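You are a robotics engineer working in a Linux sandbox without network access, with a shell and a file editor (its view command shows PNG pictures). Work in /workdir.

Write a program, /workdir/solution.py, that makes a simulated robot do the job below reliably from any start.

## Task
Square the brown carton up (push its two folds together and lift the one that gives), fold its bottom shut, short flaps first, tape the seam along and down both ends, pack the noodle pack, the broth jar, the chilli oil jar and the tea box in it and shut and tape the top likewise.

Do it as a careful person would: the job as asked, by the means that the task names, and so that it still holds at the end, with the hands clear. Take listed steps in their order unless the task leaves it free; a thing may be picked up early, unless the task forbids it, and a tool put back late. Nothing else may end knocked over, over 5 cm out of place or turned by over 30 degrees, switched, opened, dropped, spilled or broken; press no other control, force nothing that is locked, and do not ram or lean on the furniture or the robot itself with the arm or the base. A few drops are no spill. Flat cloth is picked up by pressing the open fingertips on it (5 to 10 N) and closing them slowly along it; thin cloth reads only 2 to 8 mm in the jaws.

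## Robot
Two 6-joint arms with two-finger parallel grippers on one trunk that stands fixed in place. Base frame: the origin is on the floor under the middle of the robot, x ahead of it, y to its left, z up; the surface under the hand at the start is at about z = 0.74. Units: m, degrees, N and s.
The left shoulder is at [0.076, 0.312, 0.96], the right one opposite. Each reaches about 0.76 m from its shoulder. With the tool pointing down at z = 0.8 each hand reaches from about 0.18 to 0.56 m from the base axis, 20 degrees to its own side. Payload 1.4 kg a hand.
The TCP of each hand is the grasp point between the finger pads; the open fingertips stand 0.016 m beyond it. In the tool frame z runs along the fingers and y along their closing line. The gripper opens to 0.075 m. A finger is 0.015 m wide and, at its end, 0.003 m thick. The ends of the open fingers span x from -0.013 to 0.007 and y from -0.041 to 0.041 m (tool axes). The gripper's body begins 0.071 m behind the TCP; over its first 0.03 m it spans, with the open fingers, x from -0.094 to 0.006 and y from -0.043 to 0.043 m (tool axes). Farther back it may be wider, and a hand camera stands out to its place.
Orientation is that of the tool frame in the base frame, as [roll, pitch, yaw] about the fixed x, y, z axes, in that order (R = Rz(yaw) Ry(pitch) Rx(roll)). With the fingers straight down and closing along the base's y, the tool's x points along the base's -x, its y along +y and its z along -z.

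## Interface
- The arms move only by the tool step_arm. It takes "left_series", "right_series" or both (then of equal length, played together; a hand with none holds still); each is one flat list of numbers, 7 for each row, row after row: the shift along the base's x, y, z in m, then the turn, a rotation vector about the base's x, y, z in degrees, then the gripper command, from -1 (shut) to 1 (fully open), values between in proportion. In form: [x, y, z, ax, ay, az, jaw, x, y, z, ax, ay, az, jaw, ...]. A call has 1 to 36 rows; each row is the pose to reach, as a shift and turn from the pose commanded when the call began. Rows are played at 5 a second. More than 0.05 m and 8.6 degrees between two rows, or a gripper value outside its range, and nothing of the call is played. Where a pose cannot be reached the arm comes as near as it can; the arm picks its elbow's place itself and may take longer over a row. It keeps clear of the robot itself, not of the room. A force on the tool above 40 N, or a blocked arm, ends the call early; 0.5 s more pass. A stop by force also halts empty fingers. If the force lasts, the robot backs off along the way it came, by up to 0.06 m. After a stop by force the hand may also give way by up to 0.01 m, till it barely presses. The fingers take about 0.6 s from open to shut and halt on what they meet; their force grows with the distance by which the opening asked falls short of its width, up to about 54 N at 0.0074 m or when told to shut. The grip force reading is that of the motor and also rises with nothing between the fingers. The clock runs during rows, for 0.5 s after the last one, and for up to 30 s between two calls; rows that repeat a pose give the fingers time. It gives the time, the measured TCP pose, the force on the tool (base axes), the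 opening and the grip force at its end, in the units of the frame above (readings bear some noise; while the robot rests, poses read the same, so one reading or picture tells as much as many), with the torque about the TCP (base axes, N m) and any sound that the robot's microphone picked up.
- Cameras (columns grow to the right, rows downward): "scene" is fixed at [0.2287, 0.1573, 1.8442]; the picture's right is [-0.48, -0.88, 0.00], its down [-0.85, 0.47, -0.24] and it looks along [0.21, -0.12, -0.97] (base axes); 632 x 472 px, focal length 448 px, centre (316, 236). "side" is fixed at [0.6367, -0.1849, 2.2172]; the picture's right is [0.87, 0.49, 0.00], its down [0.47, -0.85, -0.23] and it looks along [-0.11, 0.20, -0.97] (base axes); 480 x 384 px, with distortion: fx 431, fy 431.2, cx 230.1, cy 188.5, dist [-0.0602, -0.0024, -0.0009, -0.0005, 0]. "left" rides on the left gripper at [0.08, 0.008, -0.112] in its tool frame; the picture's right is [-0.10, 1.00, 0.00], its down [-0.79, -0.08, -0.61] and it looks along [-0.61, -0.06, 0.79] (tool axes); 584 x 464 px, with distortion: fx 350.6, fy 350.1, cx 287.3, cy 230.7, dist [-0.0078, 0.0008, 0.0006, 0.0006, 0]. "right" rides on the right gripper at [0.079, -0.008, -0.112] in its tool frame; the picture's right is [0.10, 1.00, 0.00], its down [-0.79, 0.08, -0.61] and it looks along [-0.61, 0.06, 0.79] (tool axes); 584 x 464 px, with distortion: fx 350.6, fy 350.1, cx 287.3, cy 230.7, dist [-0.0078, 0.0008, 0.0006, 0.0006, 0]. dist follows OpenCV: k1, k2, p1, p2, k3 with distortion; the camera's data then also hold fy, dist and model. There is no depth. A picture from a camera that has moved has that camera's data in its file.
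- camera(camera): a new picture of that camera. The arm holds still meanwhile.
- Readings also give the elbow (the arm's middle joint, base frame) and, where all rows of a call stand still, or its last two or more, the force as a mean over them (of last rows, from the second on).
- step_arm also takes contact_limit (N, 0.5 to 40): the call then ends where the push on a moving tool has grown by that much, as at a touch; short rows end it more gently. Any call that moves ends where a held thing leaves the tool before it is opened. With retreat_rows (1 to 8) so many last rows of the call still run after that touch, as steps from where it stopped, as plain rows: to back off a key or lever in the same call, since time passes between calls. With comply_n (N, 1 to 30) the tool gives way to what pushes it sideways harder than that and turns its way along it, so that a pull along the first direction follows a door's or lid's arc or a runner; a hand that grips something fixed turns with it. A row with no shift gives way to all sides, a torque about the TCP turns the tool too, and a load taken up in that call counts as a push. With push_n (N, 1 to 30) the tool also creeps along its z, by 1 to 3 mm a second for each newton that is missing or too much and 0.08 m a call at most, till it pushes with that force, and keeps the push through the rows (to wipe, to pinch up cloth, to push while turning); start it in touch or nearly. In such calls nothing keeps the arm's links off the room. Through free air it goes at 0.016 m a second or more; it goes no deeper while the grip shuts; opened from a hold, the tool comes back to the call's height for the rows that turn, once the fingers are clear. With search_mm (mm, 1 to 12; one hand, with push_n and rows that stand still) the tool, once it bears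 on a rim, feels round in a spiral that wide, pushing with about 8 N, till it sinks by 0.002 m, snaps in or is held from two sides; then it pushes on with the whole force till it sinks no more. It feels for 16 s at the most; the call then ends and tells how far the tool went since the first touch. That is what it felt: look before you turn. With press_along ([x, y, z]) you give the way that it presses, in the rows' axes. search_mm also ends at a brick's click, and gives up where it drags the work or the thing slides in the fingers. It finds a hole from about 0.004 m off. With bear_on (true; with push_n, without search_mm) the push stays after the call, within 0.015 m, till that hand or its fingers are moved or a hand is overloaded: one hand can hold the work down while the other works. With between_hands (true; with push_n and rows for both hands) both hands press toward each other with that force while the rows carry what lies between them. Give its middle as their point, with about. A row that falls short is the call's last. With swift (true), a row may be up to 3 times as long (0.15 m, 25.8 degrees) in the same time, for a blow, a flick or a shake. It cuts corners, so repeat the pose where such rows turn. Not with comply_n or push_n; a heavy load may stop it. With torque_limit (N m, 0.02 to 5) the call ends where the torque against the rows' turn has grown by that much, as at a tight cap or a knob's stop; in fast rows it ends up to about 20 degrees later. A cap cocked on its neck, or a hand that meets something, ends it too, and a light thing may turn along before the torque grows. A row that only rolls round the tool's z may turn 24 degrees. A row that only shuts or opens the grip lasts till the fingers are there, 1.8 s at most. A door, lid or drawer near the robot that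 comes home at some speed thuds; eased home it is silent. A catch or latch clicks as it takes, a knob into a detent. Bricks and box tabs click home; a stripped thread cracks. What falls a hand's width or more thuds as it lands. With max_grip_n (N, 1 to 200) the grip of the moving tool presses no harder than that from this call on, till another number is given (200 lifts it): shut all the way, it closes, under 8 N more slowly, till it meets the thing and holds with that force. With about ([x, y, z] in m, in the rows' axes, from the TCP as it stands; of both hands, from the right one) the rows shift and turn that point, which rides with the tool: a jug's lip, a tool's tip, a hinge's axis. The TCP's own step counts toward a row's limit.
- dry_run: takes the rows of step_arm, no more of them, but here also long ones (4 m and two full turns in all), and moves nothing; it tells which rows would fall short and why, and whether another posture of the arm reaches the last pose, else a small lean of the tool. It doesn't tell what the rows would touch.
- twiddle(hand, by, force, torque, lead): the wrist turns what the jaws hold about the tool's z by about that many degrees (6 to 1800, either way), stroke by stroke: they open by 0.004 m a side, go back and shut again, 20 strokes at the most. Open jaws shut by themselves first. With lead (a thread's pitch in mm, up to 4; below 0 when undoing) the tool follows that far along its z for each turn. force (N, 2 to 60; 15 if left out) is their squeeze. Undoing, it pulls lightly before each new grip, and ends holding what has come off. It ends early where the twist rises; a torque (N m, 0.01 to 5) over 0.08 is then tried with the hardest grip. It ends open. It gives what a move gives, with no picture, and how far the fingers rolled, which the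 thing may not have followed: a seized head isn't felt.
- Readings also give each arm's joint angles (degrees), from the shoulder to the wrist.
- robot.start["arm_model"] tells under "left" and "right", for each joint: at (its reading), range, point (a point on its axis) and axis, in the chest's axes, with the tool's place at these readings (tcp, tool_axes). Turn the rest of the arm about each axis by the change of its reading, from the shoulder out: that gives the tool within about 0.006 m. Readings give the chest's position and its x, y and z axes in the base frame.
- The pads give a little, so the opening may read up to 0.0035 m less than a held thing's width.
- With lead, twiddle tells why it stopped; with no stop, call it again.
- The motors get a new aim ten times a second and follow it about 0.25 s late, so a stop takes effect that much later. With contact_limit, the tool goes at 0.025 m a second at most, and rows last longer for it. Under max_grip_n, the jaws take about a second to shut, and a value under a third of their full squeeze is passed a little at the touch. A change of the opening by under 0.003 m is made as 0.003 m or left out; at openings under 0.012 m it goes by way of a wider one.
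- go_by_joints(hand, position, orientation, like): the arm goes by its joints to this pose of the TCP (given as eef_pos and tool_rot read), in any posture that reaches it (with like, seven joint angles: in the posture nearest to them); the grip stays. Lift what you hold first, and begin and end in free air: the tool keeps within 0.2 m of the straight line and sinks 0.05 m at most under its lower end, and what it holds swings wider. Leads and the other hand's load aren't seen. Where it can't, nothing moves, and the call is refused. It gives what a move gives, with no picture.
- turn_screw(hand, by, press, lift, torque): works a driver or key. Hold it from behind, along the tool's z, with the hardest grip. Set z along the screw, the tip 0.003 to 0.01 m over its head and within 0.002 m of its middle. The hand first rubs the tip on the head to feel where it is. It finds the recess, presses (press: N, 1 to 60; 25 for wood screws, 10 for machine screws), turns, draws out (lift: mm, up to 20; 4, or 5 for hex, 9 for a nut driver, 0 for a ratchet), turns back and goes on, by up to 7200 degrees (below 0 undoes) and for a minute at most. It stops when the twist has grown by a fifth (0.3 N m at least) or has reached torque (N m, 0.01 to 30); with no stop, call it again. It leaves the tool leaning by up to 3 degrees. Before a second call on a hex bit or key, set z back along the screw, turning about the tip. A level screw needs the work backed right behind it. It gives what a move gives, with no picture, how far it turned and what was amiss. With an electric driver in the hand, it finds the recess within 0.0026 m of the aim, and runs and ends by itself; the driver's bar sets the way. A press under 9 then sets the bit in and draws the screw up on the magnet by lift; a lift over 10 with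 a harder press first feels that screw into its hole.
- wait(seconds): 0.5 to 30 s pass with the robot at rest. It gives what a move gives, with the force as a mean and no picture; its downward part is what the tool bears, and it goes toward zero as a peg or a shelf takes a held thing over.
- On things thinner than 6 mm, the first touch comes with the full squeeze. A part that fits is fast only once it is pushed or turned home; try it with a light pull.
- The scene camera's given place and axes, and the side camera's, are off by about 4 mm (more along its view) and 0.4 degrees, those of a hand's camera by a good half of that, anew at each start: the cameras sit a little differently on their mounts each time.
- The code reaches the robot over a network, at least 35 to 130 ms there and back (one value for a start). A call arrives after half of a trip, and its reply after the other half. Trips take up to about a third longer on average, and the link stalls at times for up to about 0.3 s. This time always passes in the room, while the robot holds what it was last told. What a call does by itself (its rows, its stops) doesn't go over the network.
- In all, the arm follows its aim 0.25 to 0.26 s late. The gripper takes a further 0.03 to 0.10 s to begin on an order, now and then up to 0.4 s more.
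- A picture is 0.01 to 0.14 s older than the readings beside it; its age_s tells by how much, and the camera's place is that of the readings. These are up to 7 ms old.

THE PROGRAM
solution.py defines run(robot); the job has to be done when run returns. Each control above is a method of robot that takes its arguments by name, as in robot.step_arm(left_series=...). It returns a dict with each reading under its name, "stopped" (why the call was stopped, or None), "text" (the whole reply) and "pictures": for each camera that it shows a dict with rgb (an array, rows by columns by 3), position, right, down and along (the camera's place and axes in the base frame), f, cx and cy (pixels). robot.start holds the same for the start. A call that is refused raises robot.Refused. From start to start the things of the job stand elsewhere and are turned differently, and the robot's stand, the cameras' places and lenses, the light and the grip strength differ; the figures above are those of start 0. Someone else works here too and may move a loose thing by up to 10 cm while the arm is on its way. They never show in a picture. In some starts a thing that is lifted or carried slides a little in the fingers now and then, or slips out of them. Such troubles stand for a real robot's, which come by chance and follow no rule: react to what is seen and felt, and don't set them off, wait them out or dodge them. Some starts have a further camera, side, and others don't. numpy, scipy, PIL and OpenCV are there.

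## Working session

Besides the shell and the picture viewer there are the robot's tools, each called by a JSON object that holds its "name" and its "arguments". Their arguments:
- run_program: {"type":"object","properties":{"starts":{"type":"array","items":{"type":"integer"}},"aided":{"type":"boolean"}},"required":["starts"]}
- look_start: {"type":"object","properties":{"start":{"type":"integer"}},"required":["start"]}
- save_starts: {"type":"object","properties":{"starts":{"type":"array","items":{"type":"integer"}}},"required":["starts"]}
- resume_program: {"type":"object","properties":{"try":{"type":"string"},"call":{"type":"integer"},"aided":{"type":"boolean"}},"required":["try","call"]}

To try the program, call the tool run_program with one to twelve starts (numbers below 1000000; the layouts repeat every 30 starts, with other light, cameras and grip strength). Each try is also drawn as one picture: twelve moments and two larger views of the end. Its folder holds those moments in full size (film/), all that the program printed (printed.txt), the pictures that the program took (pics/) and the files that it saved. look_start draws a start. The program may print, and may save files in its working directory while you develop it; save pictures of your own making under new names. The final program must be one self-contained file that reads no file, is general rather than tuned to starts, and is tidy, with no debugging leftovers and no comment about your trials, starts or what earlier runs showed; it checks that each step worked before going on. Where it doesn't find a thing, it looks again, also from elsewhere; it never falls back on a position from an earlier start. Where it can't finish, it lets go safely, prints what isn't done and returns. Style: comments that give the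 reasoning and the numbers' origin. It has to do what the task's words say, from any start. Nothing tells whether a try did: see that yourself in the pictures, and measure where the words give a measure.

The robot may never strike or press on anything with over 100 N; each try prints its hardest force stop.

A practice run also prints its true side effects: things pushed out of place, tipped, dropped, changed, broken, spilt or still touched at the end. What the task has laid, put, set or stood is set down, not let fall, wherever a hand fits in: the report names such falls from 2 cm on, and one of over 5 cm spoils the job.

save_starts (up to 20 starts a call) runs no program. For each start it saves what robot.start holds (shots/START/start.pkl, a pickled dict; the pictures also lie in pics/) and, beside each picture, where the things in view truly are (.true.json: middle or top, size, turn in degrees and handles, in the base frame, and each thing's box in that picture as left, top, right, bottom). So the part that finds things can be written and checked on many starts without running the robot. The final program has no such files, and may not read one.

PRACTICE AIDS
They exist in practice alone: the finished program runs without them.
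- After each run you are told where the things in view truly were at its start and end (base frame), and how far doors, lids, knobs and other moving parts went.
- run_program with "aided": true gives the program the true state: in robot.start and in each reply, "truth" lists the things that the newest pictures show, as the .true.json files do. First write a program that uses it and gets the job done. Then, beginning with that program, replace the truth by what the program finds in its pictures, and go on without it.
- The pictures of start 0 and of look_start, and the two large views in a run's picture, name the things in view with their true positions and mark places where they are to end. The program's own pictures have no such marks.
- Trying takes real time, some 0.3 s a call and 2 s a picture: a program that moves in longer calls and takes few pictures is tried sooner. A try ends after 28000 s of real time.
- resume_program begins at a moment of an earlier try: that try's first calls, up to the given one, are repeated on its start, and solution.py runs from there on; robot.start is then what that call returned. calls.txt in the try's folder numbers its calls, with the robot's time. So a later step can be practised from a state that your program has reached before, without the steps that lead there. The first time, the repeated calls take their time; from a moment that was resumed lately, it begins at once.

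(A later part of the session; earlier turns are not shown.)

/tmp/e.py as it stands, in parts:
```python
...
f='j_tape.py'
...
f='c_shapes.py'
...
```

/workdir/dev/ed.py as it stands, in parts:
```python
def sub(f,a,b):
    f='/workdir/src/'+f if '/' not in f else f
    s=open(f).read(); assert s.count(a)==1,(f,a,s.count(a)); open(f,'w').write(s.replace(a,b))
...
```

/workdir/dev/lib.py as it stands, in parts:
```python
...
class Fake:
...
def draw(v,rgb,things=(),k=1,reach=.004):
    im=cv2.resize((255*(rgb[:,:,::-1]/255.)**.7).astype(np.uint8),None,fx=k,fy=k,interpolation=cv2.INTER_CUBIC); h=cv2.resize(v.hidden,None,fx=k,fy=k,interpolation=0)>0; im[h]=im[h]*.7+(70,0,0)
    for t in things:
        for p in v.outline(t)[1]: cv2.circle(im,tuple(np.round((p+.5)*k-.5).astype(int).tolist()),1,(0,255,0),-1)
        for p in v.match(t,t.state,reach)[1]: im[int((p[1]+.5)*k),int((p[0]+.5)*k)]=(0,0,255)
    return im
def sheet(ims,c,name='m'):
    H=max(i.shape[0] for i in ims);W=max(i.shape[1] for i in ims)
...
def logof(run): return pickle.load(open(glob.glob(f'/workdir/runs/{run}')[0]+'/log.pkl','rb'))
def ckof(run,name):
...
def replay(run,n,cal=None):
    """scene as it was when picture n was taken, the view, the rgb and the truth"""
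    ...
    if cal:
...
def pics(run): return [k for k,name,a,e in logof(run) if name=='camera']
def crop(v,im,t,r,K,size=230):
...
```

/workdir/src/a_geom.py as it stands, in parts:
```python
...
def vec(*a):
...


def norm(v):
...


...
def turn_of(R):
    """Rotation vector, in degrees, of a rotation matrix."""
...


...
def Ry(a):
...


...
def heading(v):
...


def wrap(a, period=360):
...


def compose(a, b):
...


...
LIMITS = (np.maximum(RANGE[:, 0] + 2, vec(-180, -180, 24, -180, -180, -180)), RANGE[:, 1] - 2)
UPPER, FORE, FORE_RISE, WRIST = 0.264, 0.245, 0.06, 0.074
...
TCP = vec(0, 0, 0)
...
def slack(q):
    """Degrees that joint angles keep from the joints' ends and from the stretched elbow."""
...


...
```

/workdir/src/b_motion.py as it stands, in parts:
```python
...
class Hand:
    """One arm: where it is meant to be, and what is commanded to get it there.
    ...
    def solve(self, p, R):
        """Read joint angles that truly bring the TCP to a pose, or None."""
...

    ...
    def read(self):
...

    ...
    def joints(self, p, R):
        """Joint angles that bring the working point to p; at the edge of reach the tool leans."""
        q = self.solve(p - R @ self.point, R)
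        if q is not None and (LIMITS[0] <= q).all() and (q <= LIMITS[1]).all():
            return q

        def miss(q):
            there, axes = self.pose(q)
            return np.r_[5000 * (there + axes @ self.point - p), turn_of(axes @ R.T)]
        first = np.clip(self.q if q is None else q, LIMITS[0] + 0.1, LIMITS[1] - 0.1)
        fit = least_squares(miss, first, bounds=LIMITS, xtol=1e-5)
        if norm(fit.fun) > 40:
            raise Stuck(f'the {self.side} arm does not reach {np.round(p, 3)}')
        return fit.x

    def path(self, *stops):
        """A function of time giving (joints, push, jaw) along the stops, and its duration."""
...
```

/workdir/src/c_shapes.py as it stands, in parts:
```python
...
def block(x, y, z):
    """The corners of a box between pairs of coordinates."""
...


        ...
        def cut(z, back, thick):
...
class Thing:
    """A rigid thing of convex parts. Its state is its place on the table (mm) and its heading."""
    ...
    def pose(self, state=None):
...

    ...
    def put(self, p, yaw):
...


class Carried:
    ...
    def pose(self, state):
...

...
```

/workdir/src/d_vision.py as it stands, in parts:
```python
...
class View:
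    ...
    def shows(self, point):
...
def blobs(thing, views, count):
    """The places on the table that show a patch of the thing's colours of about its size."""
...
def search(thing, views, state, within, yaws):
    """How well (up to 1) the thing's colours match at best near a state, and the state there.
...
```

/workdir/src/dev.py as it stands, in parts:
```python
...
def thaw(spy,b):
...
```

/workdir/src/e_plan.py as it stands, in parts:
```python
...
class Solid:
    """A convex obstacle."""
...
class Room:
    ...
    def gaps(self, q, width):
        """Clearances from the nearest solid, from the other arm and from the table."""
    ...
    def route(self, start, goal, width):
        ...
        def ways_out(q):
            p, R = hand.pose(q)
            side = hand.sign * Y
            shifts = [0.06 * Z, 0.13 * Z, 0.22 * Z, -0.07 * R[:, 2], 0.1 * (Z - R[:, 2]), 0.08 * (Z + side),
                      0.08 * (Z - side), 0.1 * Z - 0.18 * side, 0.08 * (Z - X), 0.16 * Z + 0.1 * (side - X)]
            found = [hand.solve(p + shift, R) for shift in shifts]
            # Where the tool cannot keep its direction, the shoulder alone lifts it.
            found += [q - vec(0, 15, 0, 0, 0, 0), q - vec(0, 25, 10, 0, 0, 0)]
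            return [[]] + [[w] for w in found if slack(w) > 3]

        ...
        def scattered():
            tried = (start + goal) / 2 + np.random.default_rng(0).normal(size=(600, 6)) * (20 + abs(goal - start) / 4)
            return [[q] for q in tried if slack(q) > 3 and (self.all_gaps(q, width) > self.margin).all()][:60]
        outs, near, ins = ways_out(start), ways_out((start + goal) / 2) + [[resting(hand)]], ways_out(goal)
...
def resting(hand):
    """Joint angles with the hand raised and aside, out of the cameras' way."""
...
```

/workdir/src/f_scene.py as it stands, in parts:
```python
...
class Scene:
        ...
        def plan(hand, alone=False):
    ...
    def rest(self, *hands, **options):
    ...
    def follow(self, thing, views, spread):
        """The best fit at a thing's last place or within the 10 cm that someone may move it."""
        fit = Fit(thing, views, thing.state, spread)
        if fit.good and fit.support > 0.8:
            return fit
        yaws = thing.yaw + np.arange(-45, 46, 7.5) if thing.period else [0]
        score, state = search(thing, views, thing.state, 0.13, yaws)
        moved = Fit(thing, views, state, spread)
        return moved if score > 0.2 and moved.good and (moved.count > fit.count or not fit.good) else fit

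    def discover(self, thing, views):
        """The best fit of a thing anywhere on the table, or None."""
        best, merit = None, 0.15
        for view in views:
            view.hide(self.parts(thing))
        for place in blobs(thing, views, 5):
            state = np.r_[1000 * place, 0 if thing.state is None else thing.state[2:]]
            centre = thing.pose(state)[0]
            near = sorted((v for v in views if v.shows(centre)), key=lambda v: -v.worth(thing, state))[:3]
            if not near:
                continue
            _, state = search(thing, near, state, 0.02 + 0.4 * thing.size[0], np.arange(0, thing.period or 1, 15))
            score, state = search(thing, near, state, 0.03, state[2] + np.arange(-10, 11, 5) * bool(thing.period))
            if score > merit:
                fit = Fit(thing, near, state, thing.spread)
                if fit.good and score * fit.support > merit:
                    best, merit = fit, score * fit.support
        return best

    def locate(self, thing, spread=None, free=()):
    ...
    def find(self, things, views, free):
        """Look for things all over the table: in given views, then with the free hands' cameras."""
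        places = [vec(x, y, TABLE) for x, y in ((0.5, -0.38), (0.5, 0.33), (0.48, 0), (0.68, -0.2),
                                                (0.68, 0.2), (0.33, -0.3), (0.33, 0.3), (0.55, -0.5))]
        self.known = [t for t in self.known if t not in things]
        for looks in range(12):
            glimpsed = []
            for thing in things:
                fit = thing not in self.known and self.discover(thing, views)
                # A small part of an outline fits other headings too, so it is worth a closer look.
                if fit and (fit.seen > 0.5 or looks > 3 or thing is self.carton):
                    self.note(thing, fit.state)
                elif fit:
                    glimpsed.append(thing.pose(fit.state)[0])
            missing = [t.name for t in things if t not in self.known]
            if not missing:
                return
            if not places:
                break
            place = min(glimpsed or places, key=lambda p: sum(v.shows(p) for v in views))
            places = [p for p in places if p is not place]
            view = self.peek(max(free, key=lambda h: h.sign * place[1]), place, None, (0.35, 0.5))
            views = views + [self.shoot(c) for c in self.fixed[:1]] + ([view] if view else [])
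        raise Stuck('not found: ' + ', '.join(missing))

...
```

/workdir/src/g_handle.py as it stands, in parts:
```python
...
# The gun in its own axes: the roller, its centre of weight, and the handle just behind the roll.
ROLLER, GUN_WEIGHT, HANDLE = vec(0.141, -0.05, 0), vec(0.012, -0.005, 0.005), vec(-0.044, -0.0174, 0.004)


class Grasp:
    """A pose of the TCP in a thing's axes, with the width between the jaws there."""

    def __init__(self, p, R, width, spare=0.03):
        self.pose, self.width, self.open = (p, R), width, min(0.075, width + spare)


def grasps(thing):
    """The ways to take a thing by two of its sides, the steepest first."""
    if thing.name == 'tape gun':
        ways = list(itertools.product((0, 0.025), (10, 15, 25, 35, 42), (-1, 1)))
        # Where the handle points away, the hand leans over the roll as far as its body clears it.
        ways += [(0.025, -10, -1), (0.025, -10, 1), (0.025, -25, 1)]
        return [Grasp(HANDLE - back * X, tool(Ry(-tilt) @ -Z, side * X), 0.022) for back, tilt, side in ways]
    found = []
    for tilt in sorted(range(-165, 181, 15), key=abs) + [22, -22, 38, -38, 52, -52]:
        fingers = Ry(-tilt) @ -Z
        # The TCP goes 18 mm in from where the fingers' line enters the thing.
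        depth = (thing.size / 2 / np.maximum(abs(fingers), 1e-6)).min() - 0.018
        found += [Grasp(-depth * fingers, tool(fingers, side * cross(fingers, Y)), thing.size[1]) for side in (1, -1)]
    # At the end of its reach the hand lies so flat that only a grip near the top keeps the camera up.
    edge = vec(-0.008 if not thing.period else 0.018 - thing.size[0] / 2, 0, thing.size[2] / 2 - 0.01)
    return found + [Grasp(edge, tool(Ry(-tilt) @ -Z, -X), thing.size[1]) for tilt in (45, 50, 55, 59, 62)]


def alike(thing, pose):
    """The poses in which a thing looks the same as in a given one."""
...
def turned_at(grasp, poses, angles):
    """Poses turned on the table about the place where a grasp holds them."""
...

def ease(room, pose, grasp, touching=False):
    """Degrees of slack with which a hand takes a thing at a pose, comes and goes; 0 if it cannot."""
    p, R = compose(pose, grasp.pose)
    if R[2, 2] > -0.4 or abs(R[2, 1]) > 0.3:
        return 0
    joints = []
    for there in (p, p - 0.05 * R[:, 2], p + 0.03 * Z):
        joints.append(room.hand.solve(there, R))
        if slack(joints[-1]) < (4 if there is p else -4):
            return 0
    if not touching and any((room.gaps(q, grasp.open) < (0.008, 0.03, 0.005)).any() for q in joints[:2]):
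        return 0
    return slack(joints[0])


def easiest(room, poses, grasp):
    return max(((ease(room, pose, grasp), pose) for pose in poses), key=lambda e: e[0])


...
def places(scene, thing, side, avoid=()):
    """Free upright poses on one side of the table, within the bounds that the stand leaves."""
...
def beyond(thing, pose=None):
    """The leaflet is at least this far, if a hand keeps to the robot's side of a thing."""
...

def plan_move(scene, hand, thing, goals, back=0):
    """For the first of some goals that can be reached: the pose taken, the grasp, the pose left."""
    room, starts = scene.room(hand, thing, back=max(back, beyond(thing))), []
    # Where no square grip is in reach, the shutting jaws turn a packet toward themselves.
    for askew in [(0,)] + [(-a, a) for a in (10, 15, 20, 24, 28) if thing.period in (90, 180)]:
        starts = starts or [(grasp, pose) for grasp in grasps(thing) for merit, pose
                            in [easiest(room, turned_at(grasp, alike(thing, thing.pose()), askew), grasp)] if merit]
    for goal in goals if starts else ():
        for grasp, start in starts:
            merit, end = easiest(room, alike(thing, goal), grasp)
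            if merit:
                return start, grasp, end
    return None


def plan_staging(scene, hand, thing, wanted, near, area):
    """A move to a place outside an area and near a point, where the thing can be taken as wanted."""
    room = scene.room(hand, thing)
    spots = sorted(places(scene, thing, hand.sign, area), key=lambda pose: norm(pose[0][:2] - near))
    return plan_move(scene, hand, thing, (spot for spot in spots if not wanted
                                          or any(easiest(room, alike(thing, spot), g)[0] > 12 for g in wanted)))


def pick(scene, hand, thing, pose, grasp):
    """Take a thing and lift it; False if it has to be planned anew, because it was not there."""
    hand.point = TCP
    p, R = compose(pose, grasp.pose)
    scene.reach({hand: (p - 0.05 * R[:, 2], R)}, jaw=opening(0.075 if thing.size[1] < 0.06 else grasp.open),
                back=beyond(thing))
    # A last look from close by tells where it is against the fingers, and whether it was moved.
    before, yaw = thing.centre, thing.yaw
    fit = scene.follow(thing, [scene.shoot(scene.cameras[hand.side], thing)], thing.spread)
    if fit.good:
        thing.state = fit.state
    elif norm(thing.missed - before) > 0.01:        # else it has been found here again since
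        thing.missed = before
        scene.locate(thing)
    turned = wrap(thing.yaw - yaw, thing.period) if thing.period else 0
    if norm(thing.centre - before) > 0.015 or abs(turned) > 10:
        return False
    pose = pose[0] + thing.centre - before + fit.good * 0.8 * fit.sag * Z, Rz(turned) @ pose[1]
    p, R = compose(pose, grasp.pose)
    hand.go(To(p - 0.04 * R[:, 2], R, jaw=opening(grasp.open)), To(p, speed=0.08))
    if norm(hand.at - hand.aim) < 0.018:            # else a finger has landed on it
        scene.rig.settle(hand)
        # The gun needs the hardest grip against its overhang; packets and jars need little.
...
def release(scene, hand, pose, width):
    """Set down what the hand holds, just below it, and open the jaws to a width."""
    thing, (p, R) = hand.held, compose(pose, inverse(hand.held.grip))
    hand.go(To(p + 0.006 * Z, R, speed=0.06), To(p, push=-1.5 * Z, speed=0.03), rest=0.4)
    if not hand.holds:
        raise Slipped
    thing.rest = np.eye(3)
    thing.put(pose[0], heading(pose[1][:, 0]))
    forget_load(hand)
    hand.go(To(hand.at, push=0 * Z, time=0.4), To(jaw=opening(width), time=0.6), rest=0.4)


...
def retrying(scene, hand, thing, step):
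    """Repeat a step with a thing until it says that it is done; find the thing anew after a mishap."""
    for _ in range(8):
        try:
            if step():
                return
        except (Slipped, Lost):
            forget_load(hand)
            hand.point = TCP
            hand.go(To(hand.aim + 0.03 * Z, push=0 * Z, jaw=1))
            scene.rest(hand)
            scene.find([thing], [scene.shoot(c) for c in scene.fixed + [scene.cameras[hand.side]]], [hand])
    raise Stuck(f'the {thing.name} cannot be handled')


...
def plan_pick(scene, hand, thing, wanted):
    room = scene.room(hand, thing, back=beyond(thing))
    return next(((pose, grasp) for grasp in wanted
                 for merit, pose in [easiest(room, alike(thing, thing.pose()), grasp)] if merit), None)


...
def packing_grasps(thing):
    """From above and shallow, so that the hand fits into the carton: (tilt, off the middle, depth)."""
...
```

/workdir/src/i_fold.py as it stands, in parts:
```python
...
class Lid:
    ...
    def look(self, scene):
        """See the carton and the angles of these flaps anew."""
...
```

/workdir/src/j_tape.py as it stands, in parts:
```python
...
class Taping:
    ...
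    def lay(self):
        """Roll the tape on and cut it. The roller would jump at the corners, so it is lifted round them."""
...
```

```bash
cd /workdir; grep -n -E "LIMITS|RANGE|^def slack|^STICK|^SPRING" -A0 src/a_geom.py; grep -n "^def slack" -A8 src/a_geom.py; grep -n "^LIMITS" -B6 -A6 src/a_geom.py; python3 - <<'E'
exec(open('/workdir/dev/lib.py').read())
L=logof('087_start138'); sc=ckof('087_start138','survey'); h=sc.right
for k,name,a,e in L:
    if k in (391,392,393,404,405) :
        sc.rig.reading=e; print(k,'read',np.delete(e['right_joint angles'],2),'ik',np.round(h.measured,1),np.round(1000*np.array(a['right_series']).reshape(-1,7)[-1,:3]), e['text'][:0])
    if k in(394,406):
        s=thaw(Fake({}),e['scene']).right; print(k,'q',np.round(s.q,1),'lead',np.round(s.lead,1))
print(h.error)
E
dev/lg 087_start133 333 342 right tap
```

```text
102:RANGE = vec([-148, 173], [-88, 118], [2, 175], [-88, 88], [2, 178], [-118, 118])
--
104:LIMITS = (np.maximum(RANGE[:, 0] + 2, vec(-180, -180, 24, -180, -180, -180)), RANGE[:, 1] - 2)
--
111:SPRING = vec(80, 80, 80, 10, 10, 10)
112:STICK = vec(0.3, 1.0, 0.75, 0.65, 0.7, 0.55)
--
162:def slack(q):
--
166:    return float(min((q - RANGE[:, 0]).min(), (RANGE[:, 1] - q).min(), q[2] - 22))
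162:def slack(q):
163-    """Degrees that joint angles keep from the joints' ends and from the stretched elbow."""
164-    if q is None:
165-        return -90.0
166-    return float(min((q - RANGE[:, 0]).min(), (RANGE[:, 1] - q).min(), q[2] - 22))
167-
168-
169-def jacobian(side, q, point):
170-    """How a point of the tool moves with each joint (m/rad)."""
98-
99-# ---------------------------------------------------------------- the arm
100-
101-# Link lengths and ranges as robot.start['arm_model'] gives them, without its fixed third joint.
102-RANGE = vec([-148, 173], [-88, 118], [2, 175], [-88, 88], [2, 178], [-118, 118])
103-# Paths keep 2 degrees from the joints' ends, and the elbow from stretching out (13.8 degrees).
104:LIMITS = (np.maximum(RANGE[:, 0] + 2, vec(-180, -180, 24, -180, -180, -180)), RANGE[:, 1] - 2)
105-UPPER, FORE, FORE_RISE, WRIST = 0.264, 0.245, 0.06, 0.074
106-HAND = vec(0.044, 0, 0.1663)        # the TCP from the wrist's centre, tool axes
107-TIP = vec(0, 0, 0.016)              # the fingertips from the TCP
108-TCP = vec(0, 0, 0)
109-# The joints act as springs (N m/rad: reported force over the lag behind the command) and
110-# stick by dry friction (degrees of lag with which a joint comes to rest in free air).
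391 read [ -0.4  71.   22.   72.1  76.2 -88.9] ik [ -0.4  70.7  22.4  71.9  76.2 -88.9] [ 296.   88. -201.] 
392 read [ -0.8  73.4  27.1  74.4  76.  -89. ] ik [ -0.7  73.2  27.5  74.2  76.  -88.9] [-15.  -5.  -7.] 
393 read [ -0.7  71.4  28.2  73.5  75.9 -89. ] ik [ -0.7  71.3  28.4  73.4  75.9 -89. ] [ 9. -0. 23.] 
394 q [ -0.7  71.3  28.4  73.4  75.9 -89. ] lead [0. 0. 0. 0. 0. 0.]
404 read [-1.3 69.2 27.9 74.5 96.  89.4] ik [-1.3 69.3 27.7 74.7 96.1 89.4] [ -2.  12. -48.] 
405 read [-1.2 69.8 28.  72.8 95.8 90.3] ik [-1.2 69.7 28.2 72.6 95.8 90.3] [-4.  3. -2.] 
406 q [-1.2 69.7 28.2 72.6 95.8 90.3] lead [0. 0. 0. 0. 0. 0.]
[ 0.83  -0.151  0.075  4.047  3.754 -0.462 21.341  0.402 -3.981 -0.115 -0.147  0.423 -0.215  1.142  6.534  0.063  0.162 -0.029  0.186]
333 right tap [ 381 -262  -53] true [ 385 -273  769] -53 t0
334 step 4 [ 344 -247  826] tilt 11 [  8  12 127  34  98  62] F [-4  1 -1] w52 
335 step 3 [ 349 -244  829] tilt 11 [  8  12 126  34  98  62] F [-3 -1 -1] w52 
336 step 3 [ 346 -245  826] tilt 11 [  8  12 127  34  99  62] F [0 0 2] w52 
337 right tap [ 386 -276  -52] true [ 385 -273  769] -53 t0
338 step 5 [ 345 -251  781] tilt 10 [  7  20 130  24  98  59] F [0 1 2] w52 stopped in row 5 (right hand): the force
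339 step 7 [ 346 -250  781] tilt 10 [  7  20 130  24  98  59] F [ 1 -1  0] w22 
340 right tap [ 387 -274  -50] true [ 385 -273  769] -50 t1
341 step 4 [ 351 -251  803] tilt 10 [  7  18 126  31  98  59] F [ 0  1 -8] w22 
342 step 14 [ 564 -435  813] tilt 12 [-14  67  39  63  87 -19] F [-14   4  -4] w22 
```

```bash
cd /workdir; grep -A40 "== bro" runs/087_start133/notes.txt | cut -c1-150 | head -20; dev/lg 087_start133 470 530 right chi | grep -v -E "^[0-9]+ (side|scene|left) *$" | cut -c1-120 | head -48
```

```text
== bro call 504 t=944 cpu=61
(506) upright [350, -9, -86, 90, 90, 90, 90, 90, 0, 0, 0, 0] shear 87 in [0.353, -0.01, 0.748] -85.0 lb=90 rb=93 sup 0.58 n188 d[0.9 1.1 0.3 0. ]
(514) upright [349, -7, -86, 90, 90, 90, 90, 90, 0, 0, 0, 0] shear 87 in [0.353, -0.01, 0.748] -85.0 lb=90 rb=93 sup 0.55 n208 d[0.9 1.  0.3 0. ]
(525) upright [349, -7, -86, 90, 90, 90, 90, 90, 0, 0, 0, 0] shear 87 in [0.353, -0.01, 0.748] -85.0 bb=90 lb=90 rb=93 sup 0.60 n241 d[0.9 1.  0.3 0. 
  (526) STOP stopped in row 8 (right hand): the held thing left the tool; the commanded pose is now the measured one
470 side chi [ 380 -440   80] true [ 389 -435  769] 111 t0
471 scene chi [ 380 -440   80] true [ 389 -435  769] 111 t0
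472 step 3 [ 299 -390 1031] tilt 10 [-20  -2  94  78  90   0] F [ 4 -1  3] w75 
473 step 8 [ 331 -427  843] tilt 11 [-25  14 121  35  90  -3] F [1 1 2] w75 
474 step 3 [ 331 -431  841] tilt 12 [-26  13 122  33  90  -3] F [ 6 -1 -1] w75 
475 step 3 [ 333 -429  844] tilt 12 [-25  13 121  34  90  -3] F [-1 -1 -4] w75 
476 right chi [ 380 -440   80] true [ 389 -435  769] 111 t0
477 step 5 [ 338 -431  793] tilt 11 [-25  22 124  23  90  -3] F [ 0 -1  3] w75 
478 step 3 [ 340 -433  795] tilt 11 [-25  22 124  24  90  -3] F [-5  3  2] w75 
479 step 7 [ 339 -433  795] tilt 11 [-25  22 124  24  90  -3] F [-3  2  2] w51 
480 step 4 [ 340 -434  822] tilt 11 [-25  18 121  30  90  -3] F [ 1  1 -6] w51 
481 scene chi [ 380 -440   80] true [ 390 -435  769] 111 t0
482 side chi [ 380 -440   80] true [ 390 -435  769] 111 t0
483 step 21 [356 -82 982] tilt 11 [ 38  21  79  74  81 -54] F [-7 -5 -6] w51 
484 step 3 [358 -83 983] tilt 11 [ 38  20  78  74  81 -54] F [ 1  2 -3] w51 
485 step 3 [358 -82 983] tilt 11 [ 38  20  78  74  81 -54] F [ 0 -1 -5] w51 
486 side chi [ 380 -440   80] true [ 406 -432  769] 86 t0
487 scene chi [ 380 -440   80] true [ 406 -432  769] 86 t0
488 step 2 [360 -85 983] tilt 11 [ 37  20  78  74  81 -57] F [ 0  2 -4] w51 
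489 step 4 [359 -85 954] tilt 11 [ 37  20  85  68  81 -57] F [6 5 0] w51 
490 step 3 [360 -85 954] tilt 11 [ 37  20  85  68  81 -57] F [6 6 1] w51 
491 step 3 [360 -85 958] tilt 12 [ 37  20  85  68  81 -57] F [ 3  3 -4] w51 
492 step 4 [359 -86 931] tilt 11 [ 37  20  91  62  81 -57] F [-1  0  1] w51 
493 step 4 [358 -85 898] tilt 11 [ 38  22  96  55  81 -57] F [0 0 1] w51 
494 step 4 [358 -84 870] tilt 11 [ 38  24 100  49  81 -57] F [0 0 1] w51 
495 step 4 [357 -85 842] tilt 11 [ 38  26 104  44  81 -57] F [0 0 1] w51 
496 step 4 [358 -85 815] tilt 11 [ 38  29 106  38  81 -57] F [0 0 1] w51 
497 step 4 [357 -86 806] tilt 11 [ 38  30 107  36  81 -57] F [-1  0  3] w51 
498 step 7 [356 -85 807] tilt 11 [ 38  30 107  36  81 -57] F [3 2 0] w61 
499 step 13 [360 -87 964] tilt 11 [ 37  20  84  69  81 -57] F [ 0  0 -3] w61 
500 step 21 [ 298 -390 1031] tilt 10 [-20  -2  94  78  90   0] F [4 0 2] w61 
501 step 3 [ 298 -390 1031] tilt 10 [-20  -2  94  78  90   0] F [ 3 -1  1] w61 
502 step 0 [ 298 -390 1031] tilt 10 [-21  -2  95  78  90   0] F [4 0 2] w61 
503 left chi [ 380 -440   80] true [ 406 -432  769] 86 t0
504 step 0 [ 297 -390 1030] tilt 10 [-21  -2  95  78  90   0] F [ 2 -1  2] w61 
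505 side chi [ 380 -440   80] true [ 406 -432  769] 86 t0
506 scene chi [ 380 -440   80] true [ 406 -432  769] 86 t0
507 step 3 [ 297 -390 1030] tilt 10 [-21  -2  95  78  90   0] F [3 0 1] w61 
508 step 10 [ 374 -441  839] tilt 12 [-24  22 111  36  88 -12] F [2 0 2] w75 
509 step 3 [ 373 -442  838] tilt 12 [-24  22 112  35  88 -11] F [ 4 -2  0] w75 
510 step 3 [ 376 -443  839] tilt 13 [-24  21 112  35  88 -11] F [ 0  2 -4] w75 
511 step 3 [ 374 -443  841] tilt 13 [-24  21 111  35  88 -12] F [ 1  0 -4] w75 
512 right chi [ 380 -440   80] true [ 406 -432  769] 86 t0
513 scene chi [ 400 -434    0] true [ 406 -432  769] 86 t0
514 side chi [ 400 -434    0] true [ 406 -432  769] 86 t0
515 step 7 [ 296 -388 1035] tilt 12 [-20  -4  95  78  90   0] F [-1  0 -2] w75 
516 step 11 [ 394 -435  840] tilt 12 [-22  24 107  37  88  -9] F [1 1 2] w75 
517 right chi [ 400 -434    0] true [ 406 -432  769] 86 t0
```

```bash
cd /workdir; dev/lg 087_start133 517 534 right chi | cut -c1-130; python3 - <<'E'
exec(open('/workdir/dev/lib.py').read())
for k,name,a,e in logof('087_start133'):
    if k in(526,): print(e['text'][:420])
    if k in (481,486,517): print(k,[ (t['name'][:5],t['centre'],t['yaw']) for t in e['truth'] if 'gun' in t['name'] or 'jar' in t['name']])
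E
grep -l "held thing left" runs/08[457]*/notes.txt | wc -l; grep -h "held thing left" runs/08[457]*/notes.txt | wc -l
```

```text
517 right chi [ 400 -434    0] true [ 406 -432  769] 86 t0
518 step 5 [ 402 -435  791] tilt 12 [-21  32 109  28  88  -9] F [0 0 3] w75 
519 step 3 [ 403 -438  789] tilt 12 [-22  32 109  27  88  -9] F [-6  2  1] w75 
520 step 3 [ 407 -438  792] tilt 13 [-22  32 108  27  88  -9] F [ 0  0 -2] w75 
521 step 3 [ 401 -436  789] tilt 12 [-22  32 109  27  88  -9] F [ 6 -2 -1] w75 
522 step 7 [ 401 -436  789] tilt 12 [-22  32 109  28  88  -9] F [ 4 -1  0] w44 
523 step 4 [ 403 -437  818] tilt 12 [-22  28 106  33  88  -9] F [ 1  0 -4] w44 
524 scene chi [ 401 -433    0] true [ 408 -433  798] 86 t0
525 side chi [ 401 -433    0] true [ 408 -433  798] 86 t0
526 step 18 [ 431 -245  944] tilt 12 [ 8 22 86 61 92 14] F [ 0 -1  0] w21 stopped in row 8 (right hand): the held 
527 step 3 [ 436 -274  926] tilt 12 [ 3 22 90 56 91 10] F [-2  0  2] w0 
528 step 14 [314 -24 980] tilt 12 [46 20 80 70 97 43] F [-5 -6 -4] w0 
529 step 2 [ 316  -24 1012] tilt 13 [46 21 71 77 97 43] F [-4 -4 -2] w75 
530 step 13 [ 299 -389 1031] tilt 10 [-20  -2  94  78  90   0] F [ 5 -1  3] w75 
531 scene chi [ 401 -433    0] true [ 456 -319  762] 165 t90
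532 side chi [ 401 -433    0] true [ 456 -319  762] 165 t90
533 right chi [ 401 -433    0] true [ 456 -319  762] 165 t90
534 step 11 [ 531 -273  994] tilt 36 [-11  33  68  59  60  51] F [-9  2 -3] w75 
481 [('broth', [0.339, -0.428, 0.799], 139.0), ('chill', [0.39, -0.435, 0.769], 111.0), ('red t', [0.603, -0.409, 0.769], 7.0)]
486 [('broth', [0.36, -0.088, 0.959], -107.0), ('chill', [0.406, -0.432, 0.769], 86.0)]
517 [('broth', [0.36, -0.095, 0.782], -104.0), ('chill', [0.406, -0.432, 0.769], 86.0), ('red t', [0.603, -0.409, 0.769], 7.0)]
clock: 972.1
left_eef_pos: [0.315, 0.3911, 1.0234]
left_tool_rot: [-179.7, 9.2, -161.9]
left_contact_force: [0.4, -0.8, -0.5]
left_ft_torque: [-0.03, 0.02, 0.01]
left_width: 0.0592
left_grasp_force: 0.1
left_joint angles: [-19.7, 1.6, 0.0, 92.2, 77.0, 89.4, -1.6]
left_elbow: [0.086, 0.3091, 1.2241]
right_eef_pos: [0.4314, -0.2449, 0.9438]
right_tool_rot: [179.0, 11.8, 173.6]
right_contact_force: [0.2, -0.7, 0.1]
righ
17
24
```

```bash
cd /workdir; cat > dev/t23.py <<'E'
exec(open('/workdir/dev/lib.py').read())
import os
for d in sorted(glob.glob('/workdir/runs/0[78][0-9]_start*')):
    if not os.path.exists(d+'/log.pkl'): continue
    run=os.path.basename(d); L=logof(run)
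    for i,(k,name,a,e) in enumerate(L):
        if 'held thing left' in (e['stopped'] or ''):
            s='left' if '(left hand)' in e['stopped'] else 'right'; w=L[i-1][3].get(s+'_width',0)
            if w>.015 and a[s+'_series'][-1]==-1:
                T={}
                for _,n2,_,e2 in L[i+1:i+9][::-1]: T.update({t['name']:t for t in e2.get('truth',[]) if 'carton' not in t['name']})
                print(run,k,s,f'w{w*1e3:.0f}',np.round(e[s+'_eef_pos'],2),re.search(r'row \d+',e['stopped'])[0],'of',len(a[s+'_series'])//7,[(n[:5],t['centre'],t['tilt']) for n,t in T.items() if t.get('tilt',0)>8])
E
python3 dev/t23.py; ls -d runs/0[78][0-9]_start* | wc -l; sed -n '/^class Thing/,/^def tape_gun/p' src/c_shapes.py
```

```text
080_start1 292 right w22 [ 0.34 -0.27  0.83] row 4 of 4 []
085_start9 331 right w22 [ 0.43 -0.31  0.88] row 6 of 12 []
087_start146 426 right w51 [ 0.51 -0.33  0.85] row 8 of 25 []
087_start149 224 right w22 [ 0.43 -0.36  0.86] row 5 of 22 []
65
class Thing:
    """A rigid thing of convex parts. Its state is its place on the table (mm) and its heading."""

    def __init__(self, name, shape, size, period, weight):
        self.name, self.size, self.period, self.weight = name, vec(*size), period, weight
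        self.shape = [part for part, _ in shape]        # about the middle of the thing
        self.colours = [colour for _, colour in shape]
        self.rest = np.eye(3)                           # which side is up
        self.state = None
        self.spread = vec(40, 40, 20 * bool(period))    # what a fit may change of the state
        self.dots = dots(self.shape, 0.025) if shape else None
        self.grip = None                                # its pose in the hand that holds it
        self.gauged = None                              # how it seemed to lie there at first
        self.missed = np.zeros(3)                       # where a close look last failed to show it
        self.taken = []                                 # the poses from which it has been taken

    @property
    def height(self):
        return abs(self.rest[2]) @ self.size

    def pose(self, state=None):
        x, y, yaw = (self.state if state is None else state)[:3]
        return vec(x / 1000, y / 1000, TABLE + self.height / 2), Rz(yaw) @ self.rest

    def parts(self, state=None):
        return placed(self.shape, *self.pose(state))

    @property
    def centre(self):
        return self.pose()[0]

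    @property
    def yaw(self):
        return self.state[2]

    def put(self, p, yaw):
        self.state = np.r_[1000 * p[:2], yaw, self.state[3:] if self.state is not None else []]


class Carried:
    """A held thing.

    Its state is how far it has slid between the pads (mm) and turned there, and how far the hand
    is from where it is thought to be (mm).
    """

    def __init__(self, hand):
        self.tcp, self.thing, self.colours = hand.tcp, hand.held, [c for c in hand.held.colours if c]
        self.shape = [part for part, colour in zip(hand.held.shape, hand.held.colours) if colour]

    def grip(self, state):
        return compose((vec(state[0], 0, state[1]) / 1000, Ry(state[2])), self.thing.grip)

    def pose(self, state):
        return compose((self.tcp[0] + state[3:] / 1000, self.tcp[1]), self.grip(state))

    def parts(self, state):
        return placed(self.shape, *self.pose(state))


def packet(name, size, colour, period, weight):
    return Thing(name, [(CORNERS * size, colour)], size, period, weight)


def jar(name, diameter, height, glass, lid, weight):
    neck = height / 2 - 0.014
    shape = [(drum(0, 0, (0.003 - height / 2, neck - 0.003), diameter), glass),   # its foot is clear
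             (drum(0, 0, (neck, height / 2), diameter * 0.94), lid)]
    return Thing(name, shape, (diameter, diameter, height), 0, weight)


def tape_gun():
```

```bash
cd /workdir
python3 - <<'E'
import sys; sys.path.insert(0,'dev')
from ed import *
sub('c_shapes.py','''        self.rest = np.eye(3)                           # which side is up
        self.state = None
        self.spread = vec(40, 40, 20 * bool(period))    # what a fit may change of the state
''','''        self.rests = [UPRIGHT]                          # the ways in which it may lie
        self.lay(UPRIGHT)
        self.state = None
''')
sub('c_shapes.py','''    @property
    def height(self):
        return abs(self.rest[2]) @ self.size
''','''    def lay(self, rest):
        """Say which side is up. Toppled, even a jar has a heading."""
        self.rest, self.upright = rest, rest[2, 2] > 0.5
        self.sweep = self.period if self.upright else 360   # the headings at which it looks different
        self.spread = vec(40, 40, 20 * bool(self.sweep))    # what a fit may change of the state

    @property
    def height(self):
        return abs(self.rest[2]) @ self.size
''')
sub('c_shapes.py','class Thing:','UPRIGHT, TOPPLED = np.eye(3), Ry(90)\n\n\nclass Thing:')
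sub('f_scene.py','7.5) if thing.period else [0]','7.5) if thing.sweep else [0]')
sub('f_scene.py','''        for place in blobs(thing, views, 5):
            state = np.r_[1000 * place, 0 if thing.state is None else thing.state[2:]]
''','''        for place, rest in itertools.product(blobs(thing, views, 5), thing.rests):
            if rest is not thing.rest and len(thing.rests) > 1:
                thing.lay(rest)
            state = np.r_[1000 * place, 0 if thing.state is None else thing.state[2:]]
''')
sub('f_scene.py','np.arange(0, thing.period or 1, 15))','np.arange(0, thing.sweep or 1, 15))')
sub('f_scene.py','* bool(thing.period))','* bool(thing.sweep))')
sub('f_scene.py','''                    best, merit = fit, score * fit.support
        return best
''','''                    best, merit, lying = fit, score * fit.support, rest
                    print(thing.name, rest[2,2].round(), fit.state.round(), round(score,2), round(fit.support,2), fit.count) if 'DBG' in globals() else 0
        if best and len(thing.rests) > 1:
            thing.lay(lying)
        return best
''')
sub('f_scene.py','if rest is not thing.rest and len(thing.rests) > 1:','if len(thing.rests) > 1:')
sub('f_scene.py','''                # A small part of an outline fits other headings too, so it is worth a closer look.
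                if fit and (fit.seen > 0.5 or looks > 3 or thing is self.carton):
''','''                # A small part of an outline fits other headings too, so it is worth a closer look,
                # and so is what may have toppled.
                if fit and (fit.seen > 0.5 and looks + 1 >= len(thing.rests) or looks > 3 or thing is self.carton):
''')
sub('b_motion.py','''        if q is not None and (LIMITS[0] <= q).all() and (q <= LIMITS[1]).all():
            return q
''','''        if q is not None and (LIMITS[0] <= q).all() and (q <= LIMITS[1]).all() and q[2] > BENT:
            return q
''')
sub('b_motion.py','turn_of(axes @ R.T)]\n        first','turn_of(axes @ R.T), max(0, BENT - q[2]) / 2]\n        first')
sub('a_geom.py','UPPER, FORE, FORE_RISE','BENT = 38                           # with a straighter elbow, its friction may read as 40 N\nUPPER, FORE, FORE_RISE')
sub('g_handle.py','''        # The TCP goes 18 mm in from where the fingers' line enters the thing.
        depth = (thing.size / 2 / np.maximum(abs(fingers), 1e-6)).min() - 0.018
''','''        # The TCP goes 18 mm in from where the fingers' line enters the thing. On a toppled jar,
        # the pads have to get past its widest.
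        depth = (thing.size / 2 / np.maximum(abs(fingers), 1e-6)).min() - 0.018 if thing.upright else 0.009
''')
cut('g_handle.py','def ease(room','def easiest','''def ease(room, pose, grasp):
    """Degrees of slack with which a hand takes a thing at a pose, comes and goes; 0 if it cannot."""
    p, R = compose(pose, grasp.pose)
    if R[2, 2] > -0.4 or abs(R[2, 1]) > 0.3:
        return 0
    joints, merit = [], 90
    # Coming and going, the tool may lean a little.
    for there, leeway in ((p, 0), (p - 0.05 * R[:, 2], 8), (p + 0.03 * Z, 8)):
        joints.append(room.hand.solve(there, R))
        merit = min(merit, slack(joints[-1]) + leeway)
        if merit < 4:
            return 0
    return 0 if any((room.gaps(q, grasp.open) < (0.008, 0.03, 0.005)).any() for q in joints[:2]) else merit


''')
cut('g_handle.py','def plan_move(','def pick(','''def plan_move(scene, hand, thing, goals, back=0):
    """For the first of some goals that can be reached: the pose taken, the grasp, the pose left."""
    room, starts = scene.room(hand, thing, back=max(back, beyond(thing))), []
    # Where no square grip is in reach, the shutting jaws turn a packet toward themselves.
    for askew in [(0,)] + [(-a, a) for a in (10, 15, 20, 24, 28) if thing.period in (90, 180)]:
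        starts = starts or [(merit, pose, grasp) for grasp in grasps(thing) for merit, pose
                            in [easiest(room, turned_at(grasp, alike(thing, thing.pose()), askew), grasp)] if merit]
    for goal in goals if starts else ():
        plans = [(min(first, second, EASY), start, grasp, end) for first, start, grasp in starts
                 for second, end in [easiest(room, alike(thing, goal), grasp)] if second]
        if plans:
            return max(plans, key=lambda plan: plan[0])[1:]
    return None


def plan_staging(scene, hand, thing, wanted, near, area):
    """A move to a place outside an area and near a point, where the thing can be taken as wanted."""
    room = scene.room(hand, thing)
    spots = sorted(places(scene, thing, hand.sign, area), key=lambda pose: norm(pose[0][:2] - near))
    return plan_move(scene, hand, thing, (spot for spot in spots if not wanted
                                          or any(easiest(room, alike(thing, spot), g)[0] > EASY for g in wanted)))


''')
sub('g_handle.py','class Grasp:','EASY = 13                           # degrees of slack that make a pose as good as any\n\n\nclass Grasp:')
sub('g_handle.py','vec(-0.044, -0.0174, 0.004)\n\n\nEASY','vec(-0.044, -0.0174, 0.004)\nEASY')
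sub('g_handle.py','wrap(thing.yaw - yaw, thing.period) if thing.period else 0','wrap(thing.yaw - yaw, thing.sweep) if thing.sweep else 0')
sub('g_handle.py','''    thing.rest = np.eye(3)
    thing.put(pose[0], heading(pose[1][:, 0]))
''','''    thing.lay(UPRIGHT if pose[1][2, 2] > 0.5 else TOPPLED)
    thing.put(pose[0], heading(pose[1][:, 0 if thing.upright else 2]))
''')
sub('g_handle.py','''            scene.rest(hand)
            scene.find([thing]''','''            scene.rest(hand)
            if thing in scene.goods:
                thing.rests = [UPRIGHT, TOPPLED]
            scene.find([thing]''')
sub('g_handle.py','''easiest(room, alike(thing, thing.pose()), grasp)] if merit), None)''','''easiest(room, alike(thing, thing.pose()), grasp)] if merit > 9), None)''')
sub('e_plan.py','return [[]] + [[w] for w in found if slack(w) > 3]','return [[]] + [[w] for w in found if slack(w) > 3 and w[2] > BENT - 6]')
sub('e_plan.py','if slack(q) > 3 and (self.all','if slack(q) > 3 and q[2] > BENT and (self.all')
E
cat > dev/t24.py <<'E'
exec(open('/workdir/dev/lib.py').read())
DBG=1
run='087_start133'; P=[k for k in pics(run) if 531<=k<=545]
V=[replay(run,k) for k in P]; sc=V[0][0]; t=sc.goods[2]; t.rests=[UPRIGHT,TOPPLED]; sc.known.remove(t)
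for n in (3,5,7):
    t0=time.time(); f=sc.discover(t,[v[1] for v in V[:n]]); print(n,f and (f.state,f.seen),t.upright,round(time.time()-t0,1))
t.state=f.state; sc.known.append(t)
sheet([crop(v,draw(v,rgb,[t],3),t,.07,3) for _,v,rgb,_ in V[:8] if v.shows(t.centre)],6)
for h in sc.hands: h.q=resting(h)
area=[Solid(block((0.2, 0.5), (-0.2, 0.2), (0.6, 0.9)))]
for x,y in ((456,-319),(350,-200),(350,-300),(420,-160),(300,-400),(550,-300),(520,-150),(600,-400)):
    o=''; t0=time.time()
    for yaw in range(0,360,30):
        t.state=vec(x,y,yaw); p=plan_staging(sc,sc.right,t,packing_grasps(t),vec(.32,-.3),area) ; q=p or plan_staging(sc,sc.right,t,[],vec(.32,-.3),area)
        o+='o' if p else 'f' if q else '.'
    print(x,y,o,round(time.time()-t0),flush=True)
E
timeout 560 python3 dev/t24.py
```

```text
3 None False 0.3
chilli oil jar 0.0 [ 453. -321.   76.] 0.63 0.69 56
5 (array([ 452.838, -321.211,   76.066]), np.float64(1.0)) False 0.5
chilli oil jar 0.0 [ 454. -318.   76.] 0.63 0.72 84
7 (array([ 453.603, -318.433,   76.33 ]), np.float64(1.0)) False 0.5
456 -319 ..oo.oooo... 114
350 -200 o.......oooo 64
350 -300 oo..o...oooo 62
420 -160 .........oo. 19
300 -400 ooooo....... 56
550 -300 ...o.ooo.... 115
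520 -150 .......ooo.. 74
600 -400 ............ 3
```

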